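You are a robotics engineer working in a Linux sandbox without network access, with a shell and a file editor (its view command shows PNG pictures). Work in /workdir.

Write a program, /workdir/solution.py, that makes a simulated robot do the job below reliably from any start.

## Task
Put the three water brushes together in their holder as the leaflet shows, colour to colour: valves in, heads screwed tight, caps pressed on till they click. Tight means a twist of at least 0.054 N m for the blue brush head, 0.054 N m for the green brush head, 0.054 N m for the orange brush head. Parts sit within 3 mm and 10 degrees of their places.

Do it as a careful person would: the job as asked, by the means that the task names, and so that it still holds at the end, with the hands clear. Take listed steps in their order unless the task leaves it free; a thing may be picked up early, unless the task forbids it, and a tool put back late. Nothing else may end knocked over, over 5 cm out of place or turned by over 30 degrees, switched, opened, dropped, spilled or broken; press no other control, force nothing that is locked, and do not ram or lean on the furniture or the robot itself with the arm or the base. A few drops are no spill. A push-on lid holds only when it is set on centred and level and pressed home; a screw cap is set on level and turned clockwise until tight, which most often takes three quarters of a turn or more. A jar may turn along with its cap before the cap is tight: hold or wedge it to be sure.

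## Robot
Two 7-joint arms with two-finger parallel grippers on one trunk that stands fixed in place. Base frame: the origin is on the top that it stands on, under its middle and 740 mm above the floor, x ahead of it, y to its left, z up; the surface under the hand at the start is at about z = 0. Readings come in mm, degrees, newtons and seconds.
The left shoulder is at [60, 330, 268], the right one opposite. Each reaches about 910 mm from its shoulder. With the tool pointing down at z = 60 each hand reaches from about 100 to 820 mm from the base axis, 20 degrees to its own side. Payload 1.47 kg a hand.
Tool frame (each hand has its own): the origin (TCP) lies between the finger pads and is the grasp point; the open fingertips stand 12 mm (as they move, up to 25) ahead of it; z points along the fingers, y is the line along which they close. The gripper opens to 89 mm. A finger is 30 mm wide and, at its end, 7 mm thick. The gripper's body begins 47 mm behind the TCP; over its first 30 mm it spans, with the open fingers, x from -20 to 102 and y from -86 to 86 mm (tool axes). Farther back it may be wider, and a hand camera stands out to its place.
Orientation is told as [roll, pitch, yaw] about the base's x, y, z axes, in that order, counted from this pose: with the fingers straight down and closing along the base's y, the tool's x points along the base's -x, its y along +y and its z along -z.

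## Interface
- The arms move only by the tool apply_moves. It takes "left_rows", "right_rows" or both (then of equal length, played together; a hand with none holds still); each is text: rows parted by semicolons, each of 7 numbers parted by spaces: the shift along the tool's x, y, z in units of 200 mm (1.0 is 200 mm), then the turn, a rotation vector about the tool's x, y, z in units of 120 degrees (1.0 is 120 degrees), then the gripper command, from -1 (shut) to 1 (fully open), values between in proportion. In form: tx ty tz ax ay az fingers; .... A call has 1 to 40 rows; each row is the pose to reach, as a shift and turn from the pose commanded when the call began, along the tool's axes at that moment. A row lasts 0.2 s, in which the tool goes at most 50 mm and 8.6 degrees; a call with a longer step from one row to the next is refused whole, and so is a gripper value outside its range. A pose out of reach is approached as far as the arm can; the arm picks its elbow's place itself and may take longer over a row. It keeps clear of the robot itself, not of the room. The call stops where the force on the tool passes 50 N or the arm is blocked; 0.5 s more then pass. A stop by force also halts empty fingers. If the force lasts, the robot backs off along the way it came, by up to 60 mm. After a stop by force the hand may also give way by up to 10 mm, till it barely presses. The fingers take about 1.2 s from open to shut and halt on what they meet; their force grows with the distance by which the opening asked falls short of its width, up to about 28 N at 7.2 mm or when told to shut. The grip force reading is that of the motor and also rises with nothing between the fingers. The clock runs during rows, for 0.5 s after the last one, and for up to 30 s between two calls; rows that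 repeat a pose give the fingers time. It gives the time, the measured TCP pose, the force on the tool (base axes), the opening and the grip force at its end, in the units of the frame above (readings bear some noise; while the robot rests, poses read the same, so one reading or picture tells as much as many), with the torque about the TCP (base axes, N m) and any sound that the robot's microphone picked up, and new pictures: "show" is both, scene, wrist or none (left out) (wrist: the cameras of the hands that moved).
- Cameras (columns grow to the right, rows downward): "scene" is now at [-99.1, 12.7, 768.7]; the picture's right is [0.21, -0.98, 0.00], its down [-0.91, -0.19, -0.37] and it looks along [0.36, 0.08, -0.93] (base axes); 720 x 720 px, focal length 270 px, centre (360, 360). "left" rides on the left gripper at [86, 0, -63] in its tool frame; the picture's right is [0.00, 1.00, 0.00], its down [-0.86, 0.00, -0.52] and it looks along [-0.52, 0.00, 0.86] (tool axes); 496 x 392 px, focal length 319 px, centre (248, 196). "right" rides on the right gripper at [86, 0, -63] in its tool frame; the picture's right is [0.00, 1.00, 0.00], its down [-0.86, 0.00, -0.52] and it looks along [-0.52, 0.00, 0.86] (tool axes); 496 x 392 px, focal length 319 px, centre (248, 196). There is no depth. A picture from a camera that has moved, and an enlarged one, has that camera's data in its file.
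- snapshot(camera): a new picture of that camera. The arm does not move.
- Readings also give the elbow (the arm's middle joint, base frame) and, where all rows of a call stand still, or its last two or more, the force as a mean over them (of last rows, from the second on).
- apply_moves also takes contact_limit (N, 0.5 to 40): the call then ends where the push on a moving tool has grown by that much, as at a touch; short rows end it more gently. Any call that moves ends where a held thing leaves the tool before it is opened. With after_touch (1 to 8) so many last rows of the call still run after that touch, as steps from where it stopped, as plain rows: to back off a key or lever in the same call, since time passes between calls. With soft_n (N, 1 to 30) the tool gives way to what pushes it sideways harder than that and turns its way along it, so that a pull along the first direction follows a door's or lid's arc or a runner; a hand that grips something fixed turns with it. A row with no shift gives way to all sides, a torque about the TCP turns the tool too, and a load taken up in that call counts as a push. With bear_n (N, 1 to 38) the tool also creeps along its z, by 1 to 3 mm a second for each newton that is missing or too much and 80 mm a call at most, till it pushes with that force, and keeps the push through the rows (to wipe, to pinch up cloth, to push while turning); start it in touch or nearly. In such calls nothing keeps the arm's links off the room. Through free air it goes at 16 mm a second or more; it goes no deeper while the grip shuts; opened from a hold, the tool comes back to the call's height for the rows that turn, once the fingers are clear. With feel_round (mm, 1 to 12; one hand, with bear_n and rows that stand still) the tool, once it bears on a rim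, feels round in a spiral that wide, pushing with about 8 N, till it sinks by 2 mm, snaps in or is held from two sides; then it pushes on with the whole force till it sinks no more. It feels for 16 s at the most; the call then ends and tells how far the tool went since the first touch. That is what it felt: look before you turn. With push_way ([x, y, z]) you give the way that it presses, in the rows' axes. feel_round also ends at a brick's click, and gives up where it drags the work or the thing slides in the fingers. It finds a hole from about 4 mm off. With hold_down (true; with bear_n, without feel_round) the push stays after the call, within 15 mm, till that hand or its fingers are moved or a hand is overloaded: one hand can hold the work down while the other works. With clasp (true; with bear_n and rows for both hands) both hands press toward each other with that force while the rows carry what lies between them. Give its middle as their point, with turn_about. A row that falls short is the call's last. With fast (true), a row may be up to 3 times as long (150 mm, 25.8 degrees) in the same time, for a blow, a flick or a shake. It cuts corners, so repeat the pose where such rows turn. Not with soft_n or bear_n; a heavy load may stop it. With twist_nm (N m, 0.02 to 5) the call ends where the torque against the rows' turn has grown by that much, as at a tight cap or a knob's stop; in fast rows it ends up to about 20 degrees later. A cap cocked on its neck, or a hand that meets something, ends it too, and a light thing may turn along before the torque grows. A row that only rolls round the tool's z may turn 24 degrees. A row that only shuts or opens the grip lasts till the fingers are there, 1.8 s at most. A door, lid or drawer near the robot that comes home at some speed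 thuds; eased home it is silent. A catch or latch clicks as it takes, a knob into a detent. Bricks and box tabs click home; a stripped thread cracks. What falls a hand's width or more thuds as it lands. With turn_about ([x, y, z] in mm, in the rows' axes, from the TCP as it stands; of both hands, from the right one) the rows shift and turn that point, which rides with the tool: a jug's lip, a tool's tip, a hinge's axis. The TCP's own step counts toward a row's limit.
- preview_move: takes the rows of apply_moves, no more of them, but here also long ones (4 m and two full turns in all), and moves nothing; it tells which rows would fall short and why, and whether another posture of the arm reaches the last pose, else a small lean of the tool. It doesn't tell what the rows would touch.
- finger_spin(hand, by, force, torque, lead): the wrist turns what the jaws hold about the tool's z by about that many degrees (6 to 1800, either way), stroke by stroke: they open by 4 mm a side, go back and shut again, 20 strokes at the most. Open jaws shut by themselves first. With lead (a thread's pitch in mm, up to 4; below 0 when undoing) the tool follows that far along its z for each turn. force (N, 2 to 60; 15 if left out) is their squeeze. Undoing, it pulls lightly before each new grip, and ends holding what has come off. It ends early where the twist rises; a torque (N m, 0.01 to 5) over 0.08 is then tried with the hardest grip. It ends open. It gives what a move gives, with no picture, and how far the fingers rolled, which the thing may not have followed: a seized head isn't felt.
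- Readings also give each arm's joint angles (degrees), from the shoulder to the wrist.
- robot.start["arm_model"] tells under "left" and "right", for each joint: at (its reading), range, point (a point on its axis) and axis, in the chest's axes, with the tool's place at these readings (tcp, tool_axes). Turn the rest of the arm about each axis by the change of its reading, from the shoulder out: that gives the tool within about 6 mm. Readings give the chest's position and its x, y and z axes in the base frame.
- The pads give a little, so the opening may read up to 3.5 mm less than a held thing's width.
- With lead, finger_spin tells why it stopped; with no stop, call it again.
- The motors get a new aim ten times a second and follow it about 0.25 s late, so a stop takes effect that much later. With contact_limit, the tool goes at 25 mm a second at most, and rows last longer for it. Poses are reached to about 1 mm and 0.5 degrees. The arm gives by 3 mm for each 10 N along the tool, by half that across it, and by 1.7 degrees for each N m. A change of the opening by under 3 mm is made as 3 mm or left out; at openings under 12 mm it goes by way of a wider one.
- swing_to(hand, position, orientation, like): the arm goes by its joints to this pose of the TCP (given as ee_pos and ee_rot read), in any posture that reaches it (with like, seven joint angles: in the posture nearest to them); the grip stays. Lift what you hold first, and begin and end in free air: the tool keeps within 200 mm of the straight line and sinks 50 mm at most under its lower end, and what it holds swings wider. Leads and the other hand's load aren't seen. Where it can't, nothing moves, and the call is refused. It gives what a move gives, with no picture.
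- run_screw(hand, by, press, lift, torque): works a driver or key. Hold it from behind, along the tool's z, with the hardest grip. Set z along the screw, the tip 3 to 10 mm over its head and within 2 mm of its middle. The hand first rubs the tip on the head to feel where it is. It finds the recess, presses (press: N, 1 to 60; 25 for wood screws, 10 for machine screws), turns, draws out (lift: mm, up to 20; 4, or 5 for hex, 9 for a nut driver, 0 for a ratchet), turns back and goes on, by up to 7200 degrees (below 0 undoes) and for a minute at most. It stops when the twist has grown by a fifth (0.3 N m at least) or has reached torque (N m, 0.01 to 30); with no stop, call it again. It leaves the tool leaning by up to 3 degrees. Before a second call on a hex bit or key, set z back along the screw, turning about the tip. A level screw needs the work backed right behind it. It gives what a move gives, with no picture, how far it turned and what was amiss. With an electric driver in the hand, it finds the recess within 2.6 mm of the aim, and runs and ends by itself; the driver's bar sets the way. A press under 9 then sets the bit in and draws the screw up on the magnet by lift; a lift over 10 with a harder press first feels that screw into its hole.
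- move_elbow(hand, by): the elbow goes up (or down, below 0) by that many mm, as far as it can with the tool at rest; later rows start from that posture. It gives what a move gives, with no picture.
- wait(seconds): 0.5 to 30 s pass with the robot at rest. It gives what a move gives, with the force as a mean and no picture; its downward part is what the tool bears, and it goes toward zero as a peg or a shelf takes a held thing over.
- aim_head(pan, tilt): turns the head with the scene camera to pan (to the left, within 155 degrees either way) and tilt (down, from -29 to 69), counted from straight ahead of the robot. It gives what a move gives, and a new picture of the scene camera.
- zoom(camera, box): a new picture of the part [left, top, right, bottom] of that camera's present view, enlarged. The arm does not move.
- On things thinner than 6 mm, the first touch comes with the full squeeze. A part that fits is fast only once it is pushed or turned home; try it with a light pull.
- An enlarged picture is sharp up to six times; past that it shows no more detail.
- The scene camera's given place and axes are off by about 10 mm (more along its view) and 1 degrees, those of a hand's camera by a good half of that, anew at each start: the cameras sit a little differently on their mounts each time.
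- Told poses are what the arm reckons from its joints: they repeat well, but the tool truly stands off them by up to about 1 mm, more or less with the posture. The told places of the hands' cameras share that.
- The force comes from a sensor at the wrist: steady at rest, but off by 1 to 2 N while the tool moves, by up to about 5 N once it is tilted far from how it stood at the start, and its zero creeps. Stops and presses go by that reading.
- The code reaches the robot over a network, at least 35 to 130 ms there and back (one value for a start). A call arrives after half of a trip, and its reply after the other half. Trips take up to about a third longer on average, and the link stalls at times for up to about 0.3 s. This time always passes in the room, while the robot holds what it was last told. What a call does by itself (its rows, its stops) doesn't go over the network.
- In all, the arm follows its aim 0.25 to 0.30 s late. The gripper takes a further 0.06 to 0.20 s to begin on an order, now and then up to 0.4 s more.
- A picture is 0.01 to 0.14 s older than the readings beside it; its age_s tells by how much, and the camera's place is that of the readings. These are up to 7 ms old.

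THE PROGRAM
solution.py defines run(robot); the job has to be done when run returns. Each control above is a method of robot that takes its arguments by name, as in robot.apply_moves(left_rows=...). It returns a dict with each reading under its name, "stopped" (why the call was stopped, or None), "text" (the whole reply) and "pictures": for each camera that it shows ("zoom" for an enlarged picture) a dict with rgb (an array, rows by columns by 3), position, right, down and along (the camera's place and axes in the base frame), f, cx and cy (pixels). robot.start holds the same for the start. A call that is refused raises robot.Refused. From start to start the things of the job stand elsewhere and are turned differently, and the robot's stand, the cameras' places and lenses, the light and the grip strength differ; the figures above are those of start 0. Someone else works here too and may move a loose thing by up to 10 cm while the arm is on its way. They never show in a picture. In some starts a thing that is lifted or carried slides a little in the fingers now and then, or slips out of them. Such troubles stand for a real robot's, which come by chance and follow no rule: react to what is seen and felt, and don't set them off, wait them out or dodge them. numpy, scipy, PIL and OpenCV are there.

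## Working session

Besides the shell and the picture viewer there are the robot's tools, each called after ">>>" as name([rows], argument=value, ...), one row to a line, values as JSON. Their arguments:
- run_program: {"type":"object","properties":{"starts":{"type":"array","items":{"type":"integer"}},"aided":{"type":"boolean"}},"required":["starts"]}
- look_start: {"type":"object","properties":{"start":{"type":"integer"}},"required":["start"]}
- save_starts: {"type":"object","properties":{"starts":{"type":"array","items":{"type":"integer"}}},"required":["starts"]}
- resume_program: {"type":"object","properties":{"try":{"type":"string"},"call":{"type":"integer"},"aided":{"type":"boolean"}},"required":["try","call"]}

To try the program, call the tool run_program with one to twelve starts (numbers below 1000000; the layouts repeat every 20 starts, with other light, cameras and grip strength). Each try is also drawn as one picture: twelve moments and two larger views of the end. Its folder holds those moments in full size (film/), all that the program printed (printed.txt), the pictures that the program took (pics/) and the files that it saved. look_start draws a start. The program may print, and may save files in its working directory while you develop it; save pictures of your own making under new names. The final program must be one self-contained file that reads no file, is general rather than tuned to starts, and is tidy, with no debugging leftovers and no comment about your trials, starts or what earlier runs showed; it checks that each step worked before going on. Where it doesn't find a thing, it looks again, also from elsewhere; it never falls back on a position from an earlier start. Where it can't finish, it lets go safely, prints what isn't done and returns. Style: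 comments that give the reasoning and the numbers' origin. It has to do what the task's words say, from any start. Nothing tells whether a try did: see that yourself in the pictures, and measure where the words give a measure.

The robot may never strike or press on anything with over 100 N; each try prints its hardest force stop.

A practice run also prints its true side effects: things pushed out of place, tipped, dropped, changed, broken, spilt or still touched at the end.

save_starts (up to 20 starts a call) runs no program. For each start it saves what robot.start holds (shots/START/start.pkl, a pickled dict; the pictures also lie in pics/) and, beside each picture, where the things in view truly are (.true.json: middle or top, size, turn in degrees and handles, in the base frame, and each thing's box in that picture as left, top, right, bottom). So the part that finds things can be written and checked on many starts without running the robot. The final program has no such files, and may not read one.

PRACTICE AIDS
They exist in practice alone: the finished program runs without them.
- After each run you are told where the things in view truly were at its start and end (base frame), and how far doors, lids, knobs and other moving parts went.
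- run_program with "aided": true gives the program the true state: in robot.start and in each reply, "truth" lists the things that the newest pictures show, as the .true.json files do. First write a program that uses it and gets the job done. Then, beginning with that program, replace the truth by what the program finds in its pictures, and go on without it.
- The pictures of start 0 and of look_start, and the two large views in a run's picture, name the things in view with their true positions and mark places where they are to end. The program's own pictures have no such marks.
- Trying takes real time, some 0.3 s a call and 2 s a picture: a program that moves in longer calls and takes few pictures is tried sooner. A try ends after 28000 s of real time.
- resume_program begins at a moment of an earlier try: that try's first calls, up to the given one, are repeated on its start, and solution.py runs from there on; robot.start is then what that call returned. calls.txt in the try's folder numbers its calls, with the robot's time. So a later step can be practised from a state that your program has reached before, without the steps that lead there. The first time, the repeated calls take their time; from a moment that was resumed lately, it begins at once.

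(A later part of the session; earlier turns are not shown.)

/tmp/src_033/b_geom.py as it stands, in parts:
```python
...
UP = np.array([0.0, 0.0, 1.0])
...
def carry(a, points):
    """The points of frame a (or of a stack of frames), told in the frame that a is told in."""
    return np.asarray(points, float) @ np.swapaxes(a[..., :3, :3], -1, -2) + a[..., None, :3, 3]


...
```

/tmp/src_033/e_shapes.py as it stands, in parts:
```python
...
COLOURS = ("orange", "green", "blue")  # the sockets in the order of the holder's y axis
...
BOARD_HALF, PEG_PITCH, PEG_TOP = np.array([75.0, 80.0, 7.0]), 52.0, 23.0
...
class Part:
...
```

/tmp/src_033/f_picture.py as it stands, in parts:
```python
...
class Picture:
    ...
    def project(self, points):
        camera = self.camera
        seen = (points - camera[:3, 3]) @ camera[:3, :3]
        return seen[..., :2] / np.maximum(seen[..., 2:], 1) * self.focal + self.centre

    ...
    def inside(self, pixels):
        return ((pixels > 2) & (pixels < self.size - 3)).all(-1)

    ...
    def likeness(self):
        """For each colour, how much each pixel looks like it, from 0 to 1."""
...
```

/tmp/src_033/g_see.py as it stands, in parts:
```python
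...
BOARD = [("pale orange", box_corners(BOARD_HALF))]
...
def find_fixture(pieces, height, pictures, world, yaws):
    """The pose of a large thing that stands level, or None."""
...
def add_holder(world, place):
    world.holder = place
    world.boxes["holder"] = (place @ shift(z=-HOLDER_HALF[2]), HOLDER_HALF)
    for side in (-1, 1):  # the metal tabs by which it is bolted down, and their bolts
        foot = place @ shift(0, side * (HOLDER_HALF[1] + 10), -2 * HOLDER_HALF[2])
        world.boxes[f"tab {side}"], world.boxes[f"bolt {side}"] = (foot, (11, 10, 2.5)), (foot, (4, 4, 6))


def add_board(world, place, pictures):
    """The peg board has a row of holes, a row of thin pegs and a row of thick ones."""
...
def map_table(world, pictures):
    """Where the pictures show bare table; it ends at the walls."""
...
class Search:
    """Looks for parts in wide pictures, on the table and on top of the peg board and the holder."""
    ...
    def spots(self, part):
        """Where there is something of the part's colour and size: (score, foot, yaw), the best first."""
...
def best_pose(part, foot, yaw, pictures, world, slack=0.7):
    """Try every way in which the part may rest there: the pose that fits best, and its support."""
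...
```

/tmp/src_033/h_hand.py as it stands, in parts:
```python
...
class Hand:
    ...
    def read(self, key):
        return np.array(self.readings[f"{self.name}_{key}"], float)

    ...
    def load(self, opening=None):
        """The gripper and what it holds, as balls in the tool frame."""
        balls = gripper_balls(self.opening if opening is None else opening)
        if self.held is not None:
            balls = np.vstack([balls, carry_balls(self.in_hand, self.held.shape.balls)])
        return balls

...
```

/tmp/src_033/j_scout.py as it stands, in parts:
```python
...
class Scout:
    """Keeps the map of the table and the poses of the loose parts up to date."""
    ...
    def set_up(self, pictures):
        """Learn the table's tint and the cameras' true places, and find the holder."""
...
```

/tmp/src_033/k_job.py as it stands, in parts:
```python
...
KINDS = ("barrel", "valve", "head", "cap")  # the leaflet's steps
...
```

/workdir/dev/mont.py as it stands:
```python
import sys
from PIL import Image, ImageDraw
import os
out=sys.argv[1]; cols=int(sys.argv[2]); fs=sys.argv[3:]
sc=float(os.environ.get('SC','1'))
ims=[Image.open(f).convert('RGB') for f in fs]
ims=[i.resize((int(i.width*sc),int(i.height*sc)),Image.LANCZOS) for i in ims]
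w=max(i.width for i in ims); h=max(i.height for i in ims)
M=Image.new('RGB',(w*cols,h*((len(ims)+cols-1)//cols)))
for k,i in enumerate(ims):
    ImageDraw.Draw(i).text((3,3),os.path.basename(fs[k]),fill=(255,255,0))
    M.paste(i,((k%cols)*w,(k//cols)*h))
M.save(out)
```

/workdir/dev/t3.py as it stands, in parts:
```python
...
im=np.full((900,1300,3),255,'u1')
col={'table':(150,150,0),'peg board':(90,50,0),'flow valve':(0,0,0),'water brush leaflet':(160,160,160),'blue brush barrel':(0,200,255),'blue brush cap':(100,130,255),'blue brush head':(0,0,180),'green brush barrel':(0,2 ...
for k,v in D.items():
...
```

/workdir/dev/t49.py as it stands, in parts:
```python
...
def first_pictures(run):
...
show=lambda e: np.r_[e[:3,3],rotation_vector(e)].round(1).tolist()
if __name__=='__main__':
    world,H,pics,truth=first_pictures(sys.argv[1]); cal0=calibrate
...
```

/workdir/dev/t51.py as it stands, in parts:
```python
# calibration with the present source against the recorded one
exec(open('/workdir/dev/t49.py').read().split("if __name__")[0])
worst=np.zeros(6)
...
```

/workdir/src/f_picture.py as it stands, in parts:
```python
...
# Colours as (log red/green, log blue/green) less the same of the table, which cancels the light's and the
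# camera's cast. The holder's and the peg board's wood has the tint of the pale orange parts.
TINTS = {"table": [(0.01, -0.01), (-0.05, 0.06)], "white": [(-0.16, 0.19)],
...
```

```bash
cd /workdir; export OMP_NUM_THREADS=1; dev/s.sh '033_*' | sed 's/All threees are put together.//; s/\[[0-9]* \] //; s/REFUSED it found no way there; nothin/REF/g' | cut -c1-700; python dev/t42.py '033_*' | cut -c1-220
```

```text
== 033_start211
[113 aside blue head] +ob +gb +bb +vo +vg +vb +oh +gh +bh +oc +gc +bc [918 cpu 256 MB 393]
== 033_start232
[119 aside green barrel] [151 aside green head] +ob +gb +bb +vo +vg +vb +oh +gh +bh +oc +gc +bc [955 cpu 287 MB 392]
== 033_start253
[119 aside orange barrel] [164 aside orange head] [200 !the fingers met something on their way to the green head] [215 aside green head] [257 NOWAY r[114, 31]set_in] +ob +gb +bb +vo +vg +vb +oh +gh +bh +oc [878 !the green cap is not where it was] [915 !the green cap cannot be set in as it is held] [915 aside green cap] +gc +bc [1056 cpu 356 MB 391]
== 033_start274
[109 aside green barrel] [138 aside green head] [187 !the orange barrel is not seen well in the fingers] [188 aside orange barrel] +ob +gb +bb +vo +vg +vb +oh +gh +bh +oc +gc +bc [1030 cpu 394 MB 392]
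== 033_start295
[152 aside orange head] [184 aside blue head] [196 nudge green cap] [228 aside green cap] +ob +gb +bb +vo +vg +vb +oh +gh +bh [826 !the orange cap is not where it was] +oc +gc +bc [1100 cpu 372 MB 492]
== 033_start316
[119 aside green head] [145 aside blue head] +ob +gb +bb [343 REF] [345 REF] +vo +vg +vb +oh +gh [683 aside blue head] +bh +oc [882 !the green cap is not where it was] +gc +bc [1038 cpu 346 MB 392]
   repeated: {'REF': 3}
== 033_start337
[110 aside green head] [140 aside orange cap] [183 !the fingers did not shut on the green cap as they should] [224 aside green cap] [276 NOWAY r[113, 31]set_in] +ob +gb +bb +vo [445 NOWAY l[105, 26]set_in] [445 NOWAY l[105, 31]set_in] [445 NOWAY l[105, 32]set_in] [445 NOWAY l[105, 32]set_in] +vg +vb +oh [639 aside green head] +gh +bh [895 !the orange cap has slipped out fingers] +oc +gc +bc [1136 cpu 462 MB 392]
== 033_start358
+ob +gb +bb +vo +vg +vb +oh +gh +bh +oc +gc +bc [865 cpu 237 MB 392]
== 033_start379
[108 aside blue head] +ob +gb +bb [289 NOWAY l[103, 15]set_in] [289 NOWAY l[103, 20]set_in] [289 NOWAY l[103, 37]set_in] [289 NOWAY l[103, 32]set_in] +vo +vg +vb +oh +gh +bh +oc +gc [834 thud] [834 !the blue cap has slipped out fingers] +bc [925 cpu 345 MB 392]
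== 033_start400
[121 aside orange barrel] [157 aside green barrel] [189 aside blue head] [219 aside blue cap] [264 NOWAY l[55, 19]set_in] [264 NOWAY l[55, 21]set_in] +ob +gb +bb +vo +vg +vb +oh [672 NOWAY l[34, -6]mount] [673 NOWAY l[36, -3]go_to] +gh +bh +oc +gc +bc [1065 cpu 434 MB 392]
== 033_start423
+ob +gb +bb +vo +vg +vb +oh +gh +bh +oc +gc +bc [865 cpu 246 MB 391]
== 033_start447
[119 aside orange barrel] +ob +gb +bb +vo +vg +vb +oh +gh +bh +oc +gc +bc [940 cpu 293 MB 392]
33_start253 878 green cap is not where apply_moves  | [(853, '(464,-3,10)t90')] -> [(915, '(464,-3,64)t90'), (916, '(465,-4,84)t90')]
33_start274 187 orange barre is not seen well zoom  | [(183, '(265,91,111)t39'), (184, '(265,90,111)t39')] -> [(188, '(264,91,126)t39'), (191, '(283,76,117)t39')]
33_start295 826 orange cap is not where apply_moves  | [(801, '(113,-104,10)t90')] -> []
33_start316 882 green cap is not where apply_moves  | [(857, '(205,-62,24)t90'), (877, '(175,-61,24)t90')] -> [(923, '(175,-62,24)t90'), (924, '(189,-58,77)t90')]
33_start337 183 green cap no shut zoom  | [(167, '(435,178,10)t90'), (168, '(424,238,10)t90')] -> [(224, '(425,238,64)t90'), (225, '(425,238,84)t90')]
33_start337 895 orange cap has slipped apply_moves ['[134.2,', '175.0,', '82.7]'] | [(870, '(131,175,10)t90')] -> [(895, '(98,156,10)t90')]
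33_start379 834 blue cap has slipped swing_to ['[466.7,', '133.8,', '246.9]'] | [(832, '(485,95,118)t92'), (833, '(482,110,174)t91')] -> [(834, '(490,132,10)t90'), (835, '(489,132,10)t90')]
```

```bash
cd /workdir; export OMP_NUM_THREADS=1; grep -E '^\* (look|inspect) orange cap' runs/033_start295/log.txt | cut -c1-170; grep -E '^\* (in hand|stack) orange barrel' runs/033_start274/log.txt | cut -c1-170 | head -8;  grep -E '^\* (look|inspect|in hand) green (cap|head)' runs/033_start253/log.txt | cut -c1-170; python dev/cases.py 033_start295 'look orange cap' >/dev/null; cp pics/m.png /tmp/a.png; python dev/cases.py 033_start274 'in hand orange barrel' 180 190 > /dev/null; cp pics/m.png /tmp/b.png; python dev/cases.py 033_start253 'look green cap' 870 920 > /dev/null; cp pics/m.png /tmp/c.png; python dev/mont.py pics/m.png 1 /tmp/a.png /tmp/b.png /tmp/c.png
```

```text
* inspect orange cap support=0.36
* inspect orange cap support=0.4
* inspect orange cap support=0.31
* inspect orange cap support=0.36
* inspect orange cap support=0.43
* inspect orange cap support=0.51
* look orange cap support=[0.3, 0.31] moved=[-0.79, -0.89, 42.23] turned=[179.73, -0.0, -2.0]
* inspect orange cap support=0.34
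* inspect orange cap support=0.41
* inspect orange cap support=0.42
* inspect orange cap support=0.33
* inspect orange cap support=0.36
* inspect orange cap support=0.39
* inspect orange cap support=0.38
* inspect orange cap support=0.41
* inspect orange cap support=0.65
* look orange cap support=[0.67, 0.49] moved=[-0.21, 0.1, -0.17] turned=[0.22, -1.27, 0.0]
* stack orange barrel by=right support=0.98 moved=[0.87, -0.55, 0.5] turned=[-0.04, 0.02, 0.16]
* stack orange barrel by=right support=0.94 moved=[-0.12, 0.04, 0.08] turned=[-0.02, 0.0, 0.02]
* stack orange barrel by=left support=0.29 moved=[0.02, 0.16, -0.08] turned=[0.0, 0.01, 0.1]
* in hand orange barrel n=1 support=0.28 moved=[-0.0, 2.89, 0.91] turned=[2.13, 0.0, 0.08]
* stack orange barrel by=left support=0.99 moved=[0.78, 0.01, 0.44] turned=[-0.02, 0.01, 0.23]
* stack orange barrel by=left support=0.85 moved=[-0.12, 0.02, -0.03] turned=[-0.02, -0.01, -0.03]
* stack orange barrel by=right support=0.21 moved=[-0.46, -0.26, 0.4] turned=[0.01, 0.01, 0.17]
* in hand orange barrel n=1 support=0.64 moved=[-0.0, -0.56, 0.25] turned=[-0.43, 0.0, -0.02]
* inspect green head support=0.82
* inspect green cap support=0.88
* look green head support=[0.92] moved=[-0.72, 0.81, 0.22] turned=[0.94, 0.51, -0.0]
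* inspect green head support=0.79
* look green head support=[0.9] moved=[-0.95, 0.73, -0.07] turned=[0.33, 0.29, -0.0]
* inspect green head support=0.75
* look green head support=[0.73] moved=[-0.86, 0.18, -0.36] turned=[0.36, 0.61, 0.0]
* in hand green head n=2 support=0.54 moved=[0.56, 0.21, 1.13] turned=[0.14, -0.64, 0.01]
* in hand green head n=2 support=0.49 moved=[0.27, -0.16, 0.64] turned=[0.56, -0.5, 0.0]
* look green cap support=[0.08, 0.07] moved=[0.29, -0.5, -4.57] turned=[-0.54, -1.26, -0.0]
* inspect green cap support=0.95
* look green cap support=[0.97, 0.65] moved=[-1.82, 0.05, 0.16] turned=[-0.0, 1.16, 0.0]
* inspect green cap support=0.85
* look green cap support=[0.87, 0.6] moved=[-2.22, 0.98, 0.18] turned=[0.32, 1.16, 0.0]
* in hand green cap n=2 support=0.73 moved=[1.23, 0.14, 0.16] turned=[-0.1, -1.41, 0.0]
* in hand green cap n=2 support=0.78 moved=[-0.05, -0.01, -0.29] turned=[0.06, -0.25, -0.0]
```

View /workdir/pics/m.png

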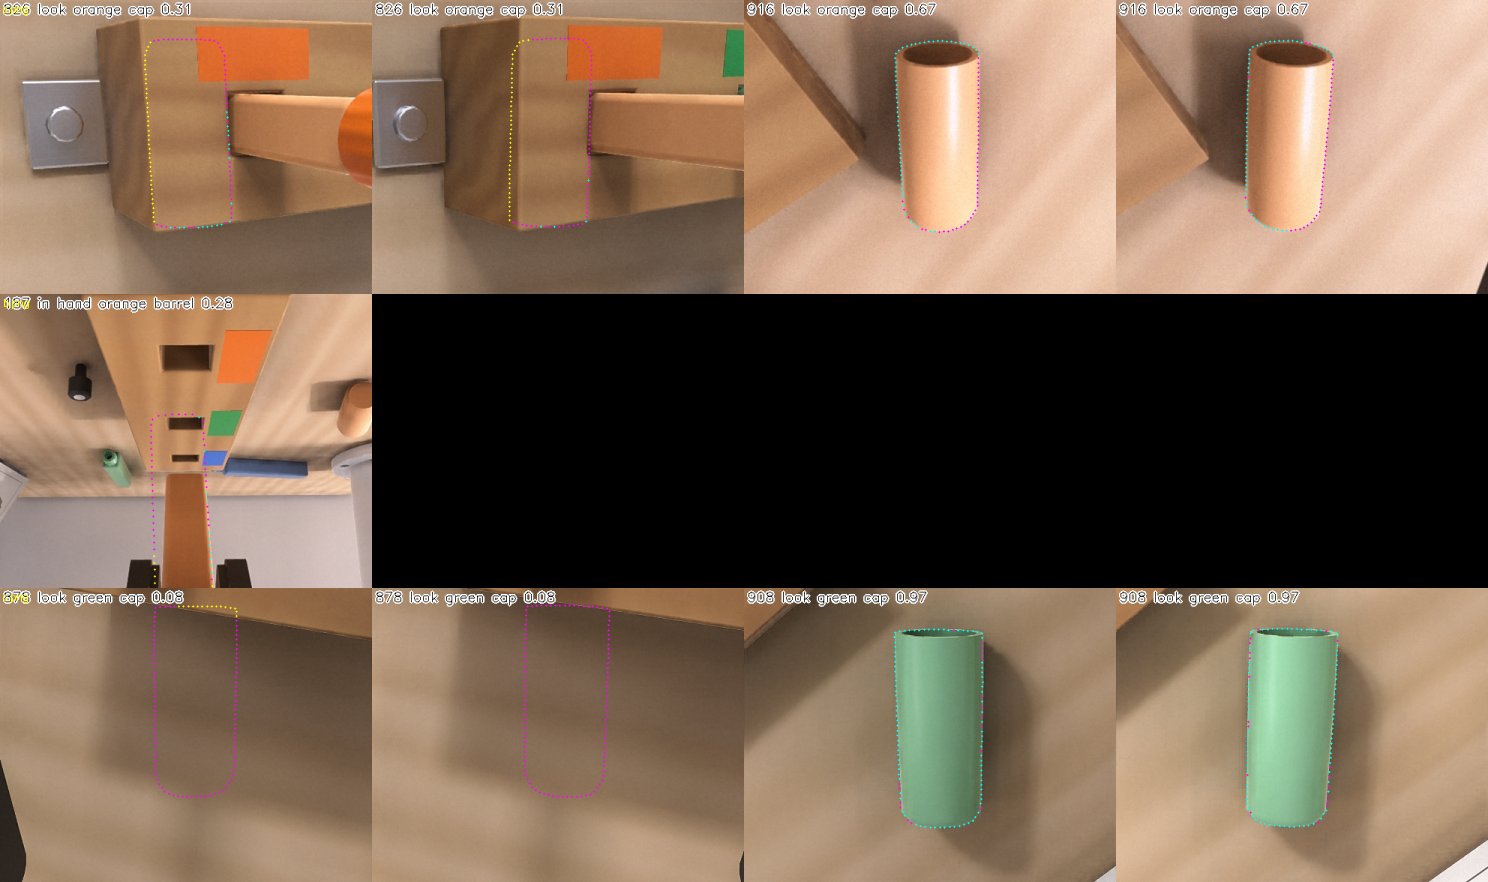

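```bash
cd /workdir; export OMP_NUM_THREADS=1; for d in runs/02[4568]_* runs/033_*; do grep -hE '^\* inspect' $d/log.txt | sed 's/support=//' | awk -v d=${d##*start} '$NF<=0.55{k=$3" "$4; n[k]++} END{for(k in n) printf "%s:%s x%d; ",d,k,n[k]}'; done; echo; cat > dev/t52.py <<'E'
# ranking of the search's spots for the pale orange parts in a run's first pictures
exec(open('/workdir/dev/t49.py').read().split("if __name__")[0])
def prepared(run):
    path=f'/tmp/prep_{run}.pkl'
    world,H,pics,truth=first_pictures(run); world.parts=[Part(k,c) for k in KINDS for c in COLOURS]
    if os.path.exists(path):
        cal,holder,board=pickle.load(open(path,'rb'))
        for h in H: H[h].camera_error,H[h].table_tint=cal[h]
        add_holder(world,holder)
    else:
        Scout(world,list(H.values())).set_up(pics); board=find_fixture(BOARD,BOARD_HALF[2],pics,world,range(0,180,6))
        pickle.dump(({h:(H[h].camera_error,H[h].table_tint) for h in H},world.holder,board),open(path,'wb'))
    add_board(world,board,pics); map_table(world,pics)
    return world,H,pics,truth
if __name__=='__main__':
  for run in sys.argv[1:]:
    world,H,pics,truth=prepared(run); S=Search(pics,world)
    for part in (world.parts[0],world.parts[9]):
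        t=np.array(truth[f'orange brush {part.kind}']['centre']); out=[]
        for score,foot,yaw in S.spots(part):
            place,sup=best_pose(part,foot,yaw,pics,world); mid=carry(place,[part.shape.length/2*UP])[0]
            out.append(f"{'*' if np.linalg.norm(mid-t)<8 else ''}{foot.round().astype(int).tolist()} {score:.2f}/{sup:.2f}".replace(', ',','))
        print(run[-8:],part.kind,' '.join(out),flush=True)
    t=np.array(truth['orange brush cap']['centre']); ims=[]
    for p in pics:
        u=p.project(t[None])[0]
        if p.inside(u):
            c=lambda im: cv2.resize(cv2.getRectSubPix(im,(70,70),tuple(map(float,u))),None,fx=3,fy=3,interpolation=cv2.INTER_CUBIC)
            ims.append(np.vstack([c(p.rgb),np.dstack([c(p.likeness['pale orange'])*255]*3)]))
    cv2.imwrite('/workdir/pics/m.png',np.hstack(ims)[...,::-1])
E
python dev/t52.py 033_start295
```

```text
34:valve of x2; 36:valve of x1; 40:valve of x1; 50:orange head x25; 52:valve of x3; 295:orange cap x14; 337:green cap x1; 
start295 barrel *[274,330,0] 0.69/0.87 [306,-42,14] 0.48/0.47 [384,184,40] 0.47/0.59 [280,-102,14] 0.45/0.41 [240,348,0] 0.42/0.58
start295 cap *[118,-102,0] 0.67/0.67 [248,342,0] 0.66/0.72 [296,320,0] 0.64/0.68 [276,328,0] 0.57/0.69 [366,62,40] 0.51/0.41[ WARN:0@15.235] global loadsave.cpp:1063 imwrite_ Unsupported depth image for selected encoder is fallbacked to CV_8U.
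```

View /workdir/pics/m.png

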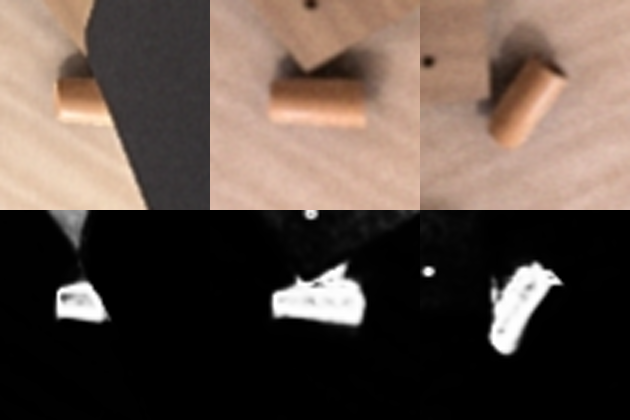

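```bash
cd /workdir; ls; cat build.sh; wc -l src/*; diff -rq src /tmp/src_033
```

```text
__pycache__
build.sh
dev
pics
runs
shots
solution.py
src
start0
#!/bin/bash
# build.sh final | dev [RUN CALL]
cd /workdir
if [ "$1" = final ]; then cat src/*.py | grep -v "^ *note(" > solution.py; else
 R=None; F=None
 if [ "$1" = fresh ]; then F="('/workdir/runs/$2',$3)"; elif [ -n "$2" ]; then R="('/workdir/runs/$2/calls.pkl',$3)"; fi
 (cat src/*.py $EXTRA; echo "REPLAY=$R"; echo "FRESH=$F"; cat dev/harness.py) > solution.py; fi
python -m py_compile solution.py
    16 src/a_head.py
    77 src/b_geom.py
   138 src/c_arm.py
    86 src/d_world.py
    95 src/e_shapes.py
   250 src/f_picture.py
   205 src/g_see.py
   347 src/h_hand.py
   293 src/i_plan.py
   179 src/j_scout.py
   454 src/k_job.py
  2140 total
```

```bash
cd /workdir; cat src/j_scout.py
```

```text
# ---------------------------------------------------------------------------------------------------
# Going round to look
# ---------------------------------------------------------------------------------------------------

# Where a camera stands (x, y, z) and the places (x, y) that it is aimed at. The first round covers the
# table within the arms' reach twice over; the second looks from nearer the robot and from the sides.
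ROUNDS = ([((x, y, 410), [(440, y), (210, y)]) for x, y in ((380, 340), (370, 170), (370, 30), (380, -140))],
          [((x, y, 360), [(x + 190, y), (x - 60, y + aside)])
           for x, y, aside in ((290, 420, 20), (230, 210, 0), (230, 20, 0), (260, -200, -60))])
SEEN = 0.5  # a part that is there has 0.6 or more of its outline on edges, one that is not below 0.45


class Scout:
    """Keeps the map of the table and the poses of the loose parts up to date."""

    def __init__(self, world, hands):
        self.world, self.hands = world, hands

    def by_reach(self, point):
        """The hands, the one on that side first. The work lies about 100 mm left of the robot's middle."""
        return self.hands if point[1] > 100 else self.hands[::-1]

    def wide_pictures(self, stations):
        pictures = []
        for eye, aims in stations:
            hand = self.by_reach(eye)[0]
            for aim in aims:
                posture, _ = hand.viewpoint(np.array(eye, float), (*aim, 0))
                if posture is not None:
                    with contextlib.suppress(Setback):  # the other pictures overlap this one
                        hand.go_to(posture, FULL_OPENING)
                        pictures.append(hand.picture())
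        return pictures

    def set_up(self, pictures):
        """Learn the table's tint and the cameras' true places, and find the holder."""
        world, own = self.world, [[p for p in pictures if p.hand is hand] for hand in self.hands]
        table = np.dstack([MAP_POINTS, np.zeros(MAP_SHAPE)])[90:250:4, 75:435:4]  # mostly bare, near the robot
        for hand, some in zip(self.hands, own):
            hand.table_tint = np.median(np.vstack([tint(p.sample(p.rgb, p.project(table)))[p.inside(p.project(table))]
                                                   for p in some]), 0)
            calibrate(hand, some)
        holder = find_fixture(PATCHES, 2 * HOLDER_HALF[2], pictures, world, range(0, 360, 6))
        if holder is not None:
            add_holder(world, holder)
            board = find_fixture(BOARD, BOARD_HALF[2], pictures, world, range(0, 180, 6))
            landmarks = [(outline_of(PATCHES), holder)] + [(outline_of(BOARD), board)] * (board is not None)
            for hand, some in zip(self.hands, own):
                calibrate(hand, some, landmarks, world.hidden)
            add_holder(world, find_fixture(PATCHES, 2 * HOLDER_HALF[2], pictures, world, range(0, 360, 6)))

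    def survey(self, wanted):
        """Map the table, check the known parts and find the lost ones; look from elsewhere for the wanted ones."""
        world, pictures = self.world, []
        for stations in ROUNDS:
            pictures += self.wide_pictures(stations)
            if world.holder is None:
                self.set_up(pictures)
            if world.holder is None:
                continue
            world.boxes = {name: box for name, box in world.boxes.items() if not name.startswith(("board", "peg"))}
            board = find_fixture(BOARD, BOARD_HALF[2], pictures, world, range(0, 180, 6))
            if board is not None:
                add_board(world, board, pictures)
            for part in world.parts:
                if part.pose is not None and not part.seated:
                    if fit_part(part, part.pose, pictures, world.hidden, (1, 1, 2), (2.5, 1.5))[1] < SEEN:
                        part.pose = None
            map_table(world, pictures)
            self.find_lost(Search(pictures, world))
            map_clutter(world)
            if all(part.pose is not None for part in wanted):
                return
        raise Setback("the holder is not to be seen" if world.holder is None else
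                      "not to be seen: " + ", ".join(str(part) for part in wanted if part.pose is None))

    def find_lost(self, search):
        """Give each lost part its likeliest place, then go and look closely; if it is not there, try the next."""
        def choices(part):
            found = []
            for score, foot, yaw in search.spots(part):
                place, support = best_pose(part, foot, yaw, search.pictures, self.world)
                found.append((support + score / 2, place))
                if support > 0.7 and score > 0.55:
                    break
            return sorted(found, key=lambda choice: -choice[0]) or [(0, None)]

        held, merits = [hand.held for hand in self.hands], {}
        lost = [part for part in self.world.parts if part.pose is None and part not in held]
        for part in sorted(lost, key=lambda one: one.kind == "valve"):  # other parts have dark spots too
            merits[part], part.pose = choices(part)[0]
        for part in sorted((one for one in lost if one.pose is not None), key=lambda one: -one.middle[1]):
            tried = []
            while part.pose is not None and not self.confirm(part, merits[part]) and len(tried) < 4:
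                tried.append(part.decoys[-1])
                fresh = [(merit, place) for merit, place in choices(part) if merit > 0.45 and
                         np.linalg.norm(carry(place, [part.shape.length / 2 * UP]) - tried, axis=1).min() > 15]
                merits[part], part.pose = fresh[0] if fresh else (0, None)

    def confirm(self, part, merit):
        """Look whether a part is at its pose. Where no camera gets near, the wide pictures must leave no doubt."""
        middle = part.middle
        try:
            self.inspect(part)
        except Setback:
            part.pose = part.pose if merit > 0.9 else None
        if part.pose is None:
            part.decoys.append(middle)
        return part.pose is not None

    def take_view(self, hands, middle, ways, sights, without=(), beside=None):
        """Bring a camera to where it sees middle well; gives its hand, or None. The ways to the eye are (vector, cost).

        Each of the sights, sets of points, should be mostly in view. Beside is a hand that stays where it is.
        """
        world, rated, views = self.world, [], []
        screens, other = NO_SCREENS, None
        if beside is not None:
            screens, other = beside.screens(), beside.body()
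            other = np.vstack([other + (0, 0, -30, 0), other + (0, 0, 30, 0)])  # it will still rise and sink
        for way, cost in ways:
            eye = middle + way
            if world.distance(eye[None]) > 35 and world.fixed_distance(np.linspace(middle + way / 3, eye, 8)).min() > 0:
                if other is None or gap_between(np.r_[eye, 30][None], other) > ARM_GAP:
                    hidden = [world.blocked(points, eye, screens, without).mean() for points in sights]
                    rated.append((cost + 12 * sum(share ** 2 for share in hidden), eye))
        rated = [(cost, eye, hand) for cost, eye in sorted(rated, key=lambda option: option[0])[:40]
                 for hand in hands if np.linalg.norm(eye - hand.arm.shoulder) < 850]
        for _ in range(4):
            # A posture costs at least about 2.5, so the eyes that cannot come out best need no posture yet.
            while rated and rated[0][0] + 2.5 < min((view[0] for view in views), default=np.inf):
                cost, eye, hand = rated.pop(0)
                posture, strain = hand.viewpoint(eye, middle, other)
                if posture is not None:
                    views = sorted(views + [(cost + strain, hand, posture)], key=lambda view: view[0])
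            if views:
                _, hand, posture = views.pop(0)
                with contextlib.suppress(Setback):
                    (hand.go_to if beside is None else hand.travel)(posture, FULL_OPENING)
                    return hand
        return None

    def close_picture(self, around, ways, sights, without=()):
        middle = around.mean(0)
        hand = self.take_view(self.by_reach(middle), middle, ways, sights, without)
        if hand is None:
            raise Setback("no camera can be brought near")
        return hand.picture(around)

    def post_observer(self, hand, sights, without):
        """Bring the other camera to where it sees what this hand's own cannot: how far off things are."""
        middle = np.vstack(sights).mean(0)
        sight_line = unit(middle - (hand.tool @ CAMERA_MOUNT)[:3, 3])
        slants = [direction(azimuth, rise) for azimuth in range(0, 360, 15) for rise in (6, 16, 28, 42)]
        ways = [(distance * slant, 10 * (slant @ sight_line) ** 2 + distance / 200)
                for slant in slants for distance in (280, 360, 450)]
        ways = [way for way in ways if way[1] < 9]
        return self.take_view([hand.other], middle, ways, sights, without, hand) is not None

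    def inspect(self, part, doubt=0.0):
        """Look at a part from both ends and set its pose right; forget it if it is not within doubt mm of there."""
        world, middle, yaw = self.world, part.middle, part.yaw
        around = middle + (part.shape.length / 2 + 14 + doubt) * np.vstack([np.eye(3), -np.eye(3)])
        slants = ((40, 55, 0), (-40, 55, 0), (0, 62, 0.5), (40, 72, 1), (-40, 72, 1), (0, 85, 2))  # swing, rise, cost
        sight, pictures = carry(part.pose, part.shape.balls[:, :3]) + 3 * UP, []
        for end in (yaw, yaw + 180):
            ways = [(260 * direction(end + swing, rise), cost) for swing, rise, cost in slants]
            pictures.append(self.close_picture(around, ways, [sight]))
        feet = [middle] + [middle + doubt * heading(angle) for angle in range(0, 360, 60) if doubt]
        fits = [fit_part(part, part.pose, pictures, world.hidden, (3, 2, 8), (4, 2.5, 1.5, 1, 0.7))]
        for foot in feet:
            fits.append(best_pose(part, np.r_[foot[:2], world.ground(foot[:2])], yaw, pictures, world))
            if fits[-1][1] > 0.75:
                break
        place, support = likeliest(part, fits)
        note(f"inspect {part}", support=support)
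        part.pose = bedded(part.shape, place, world) if support > SEEN else None
```

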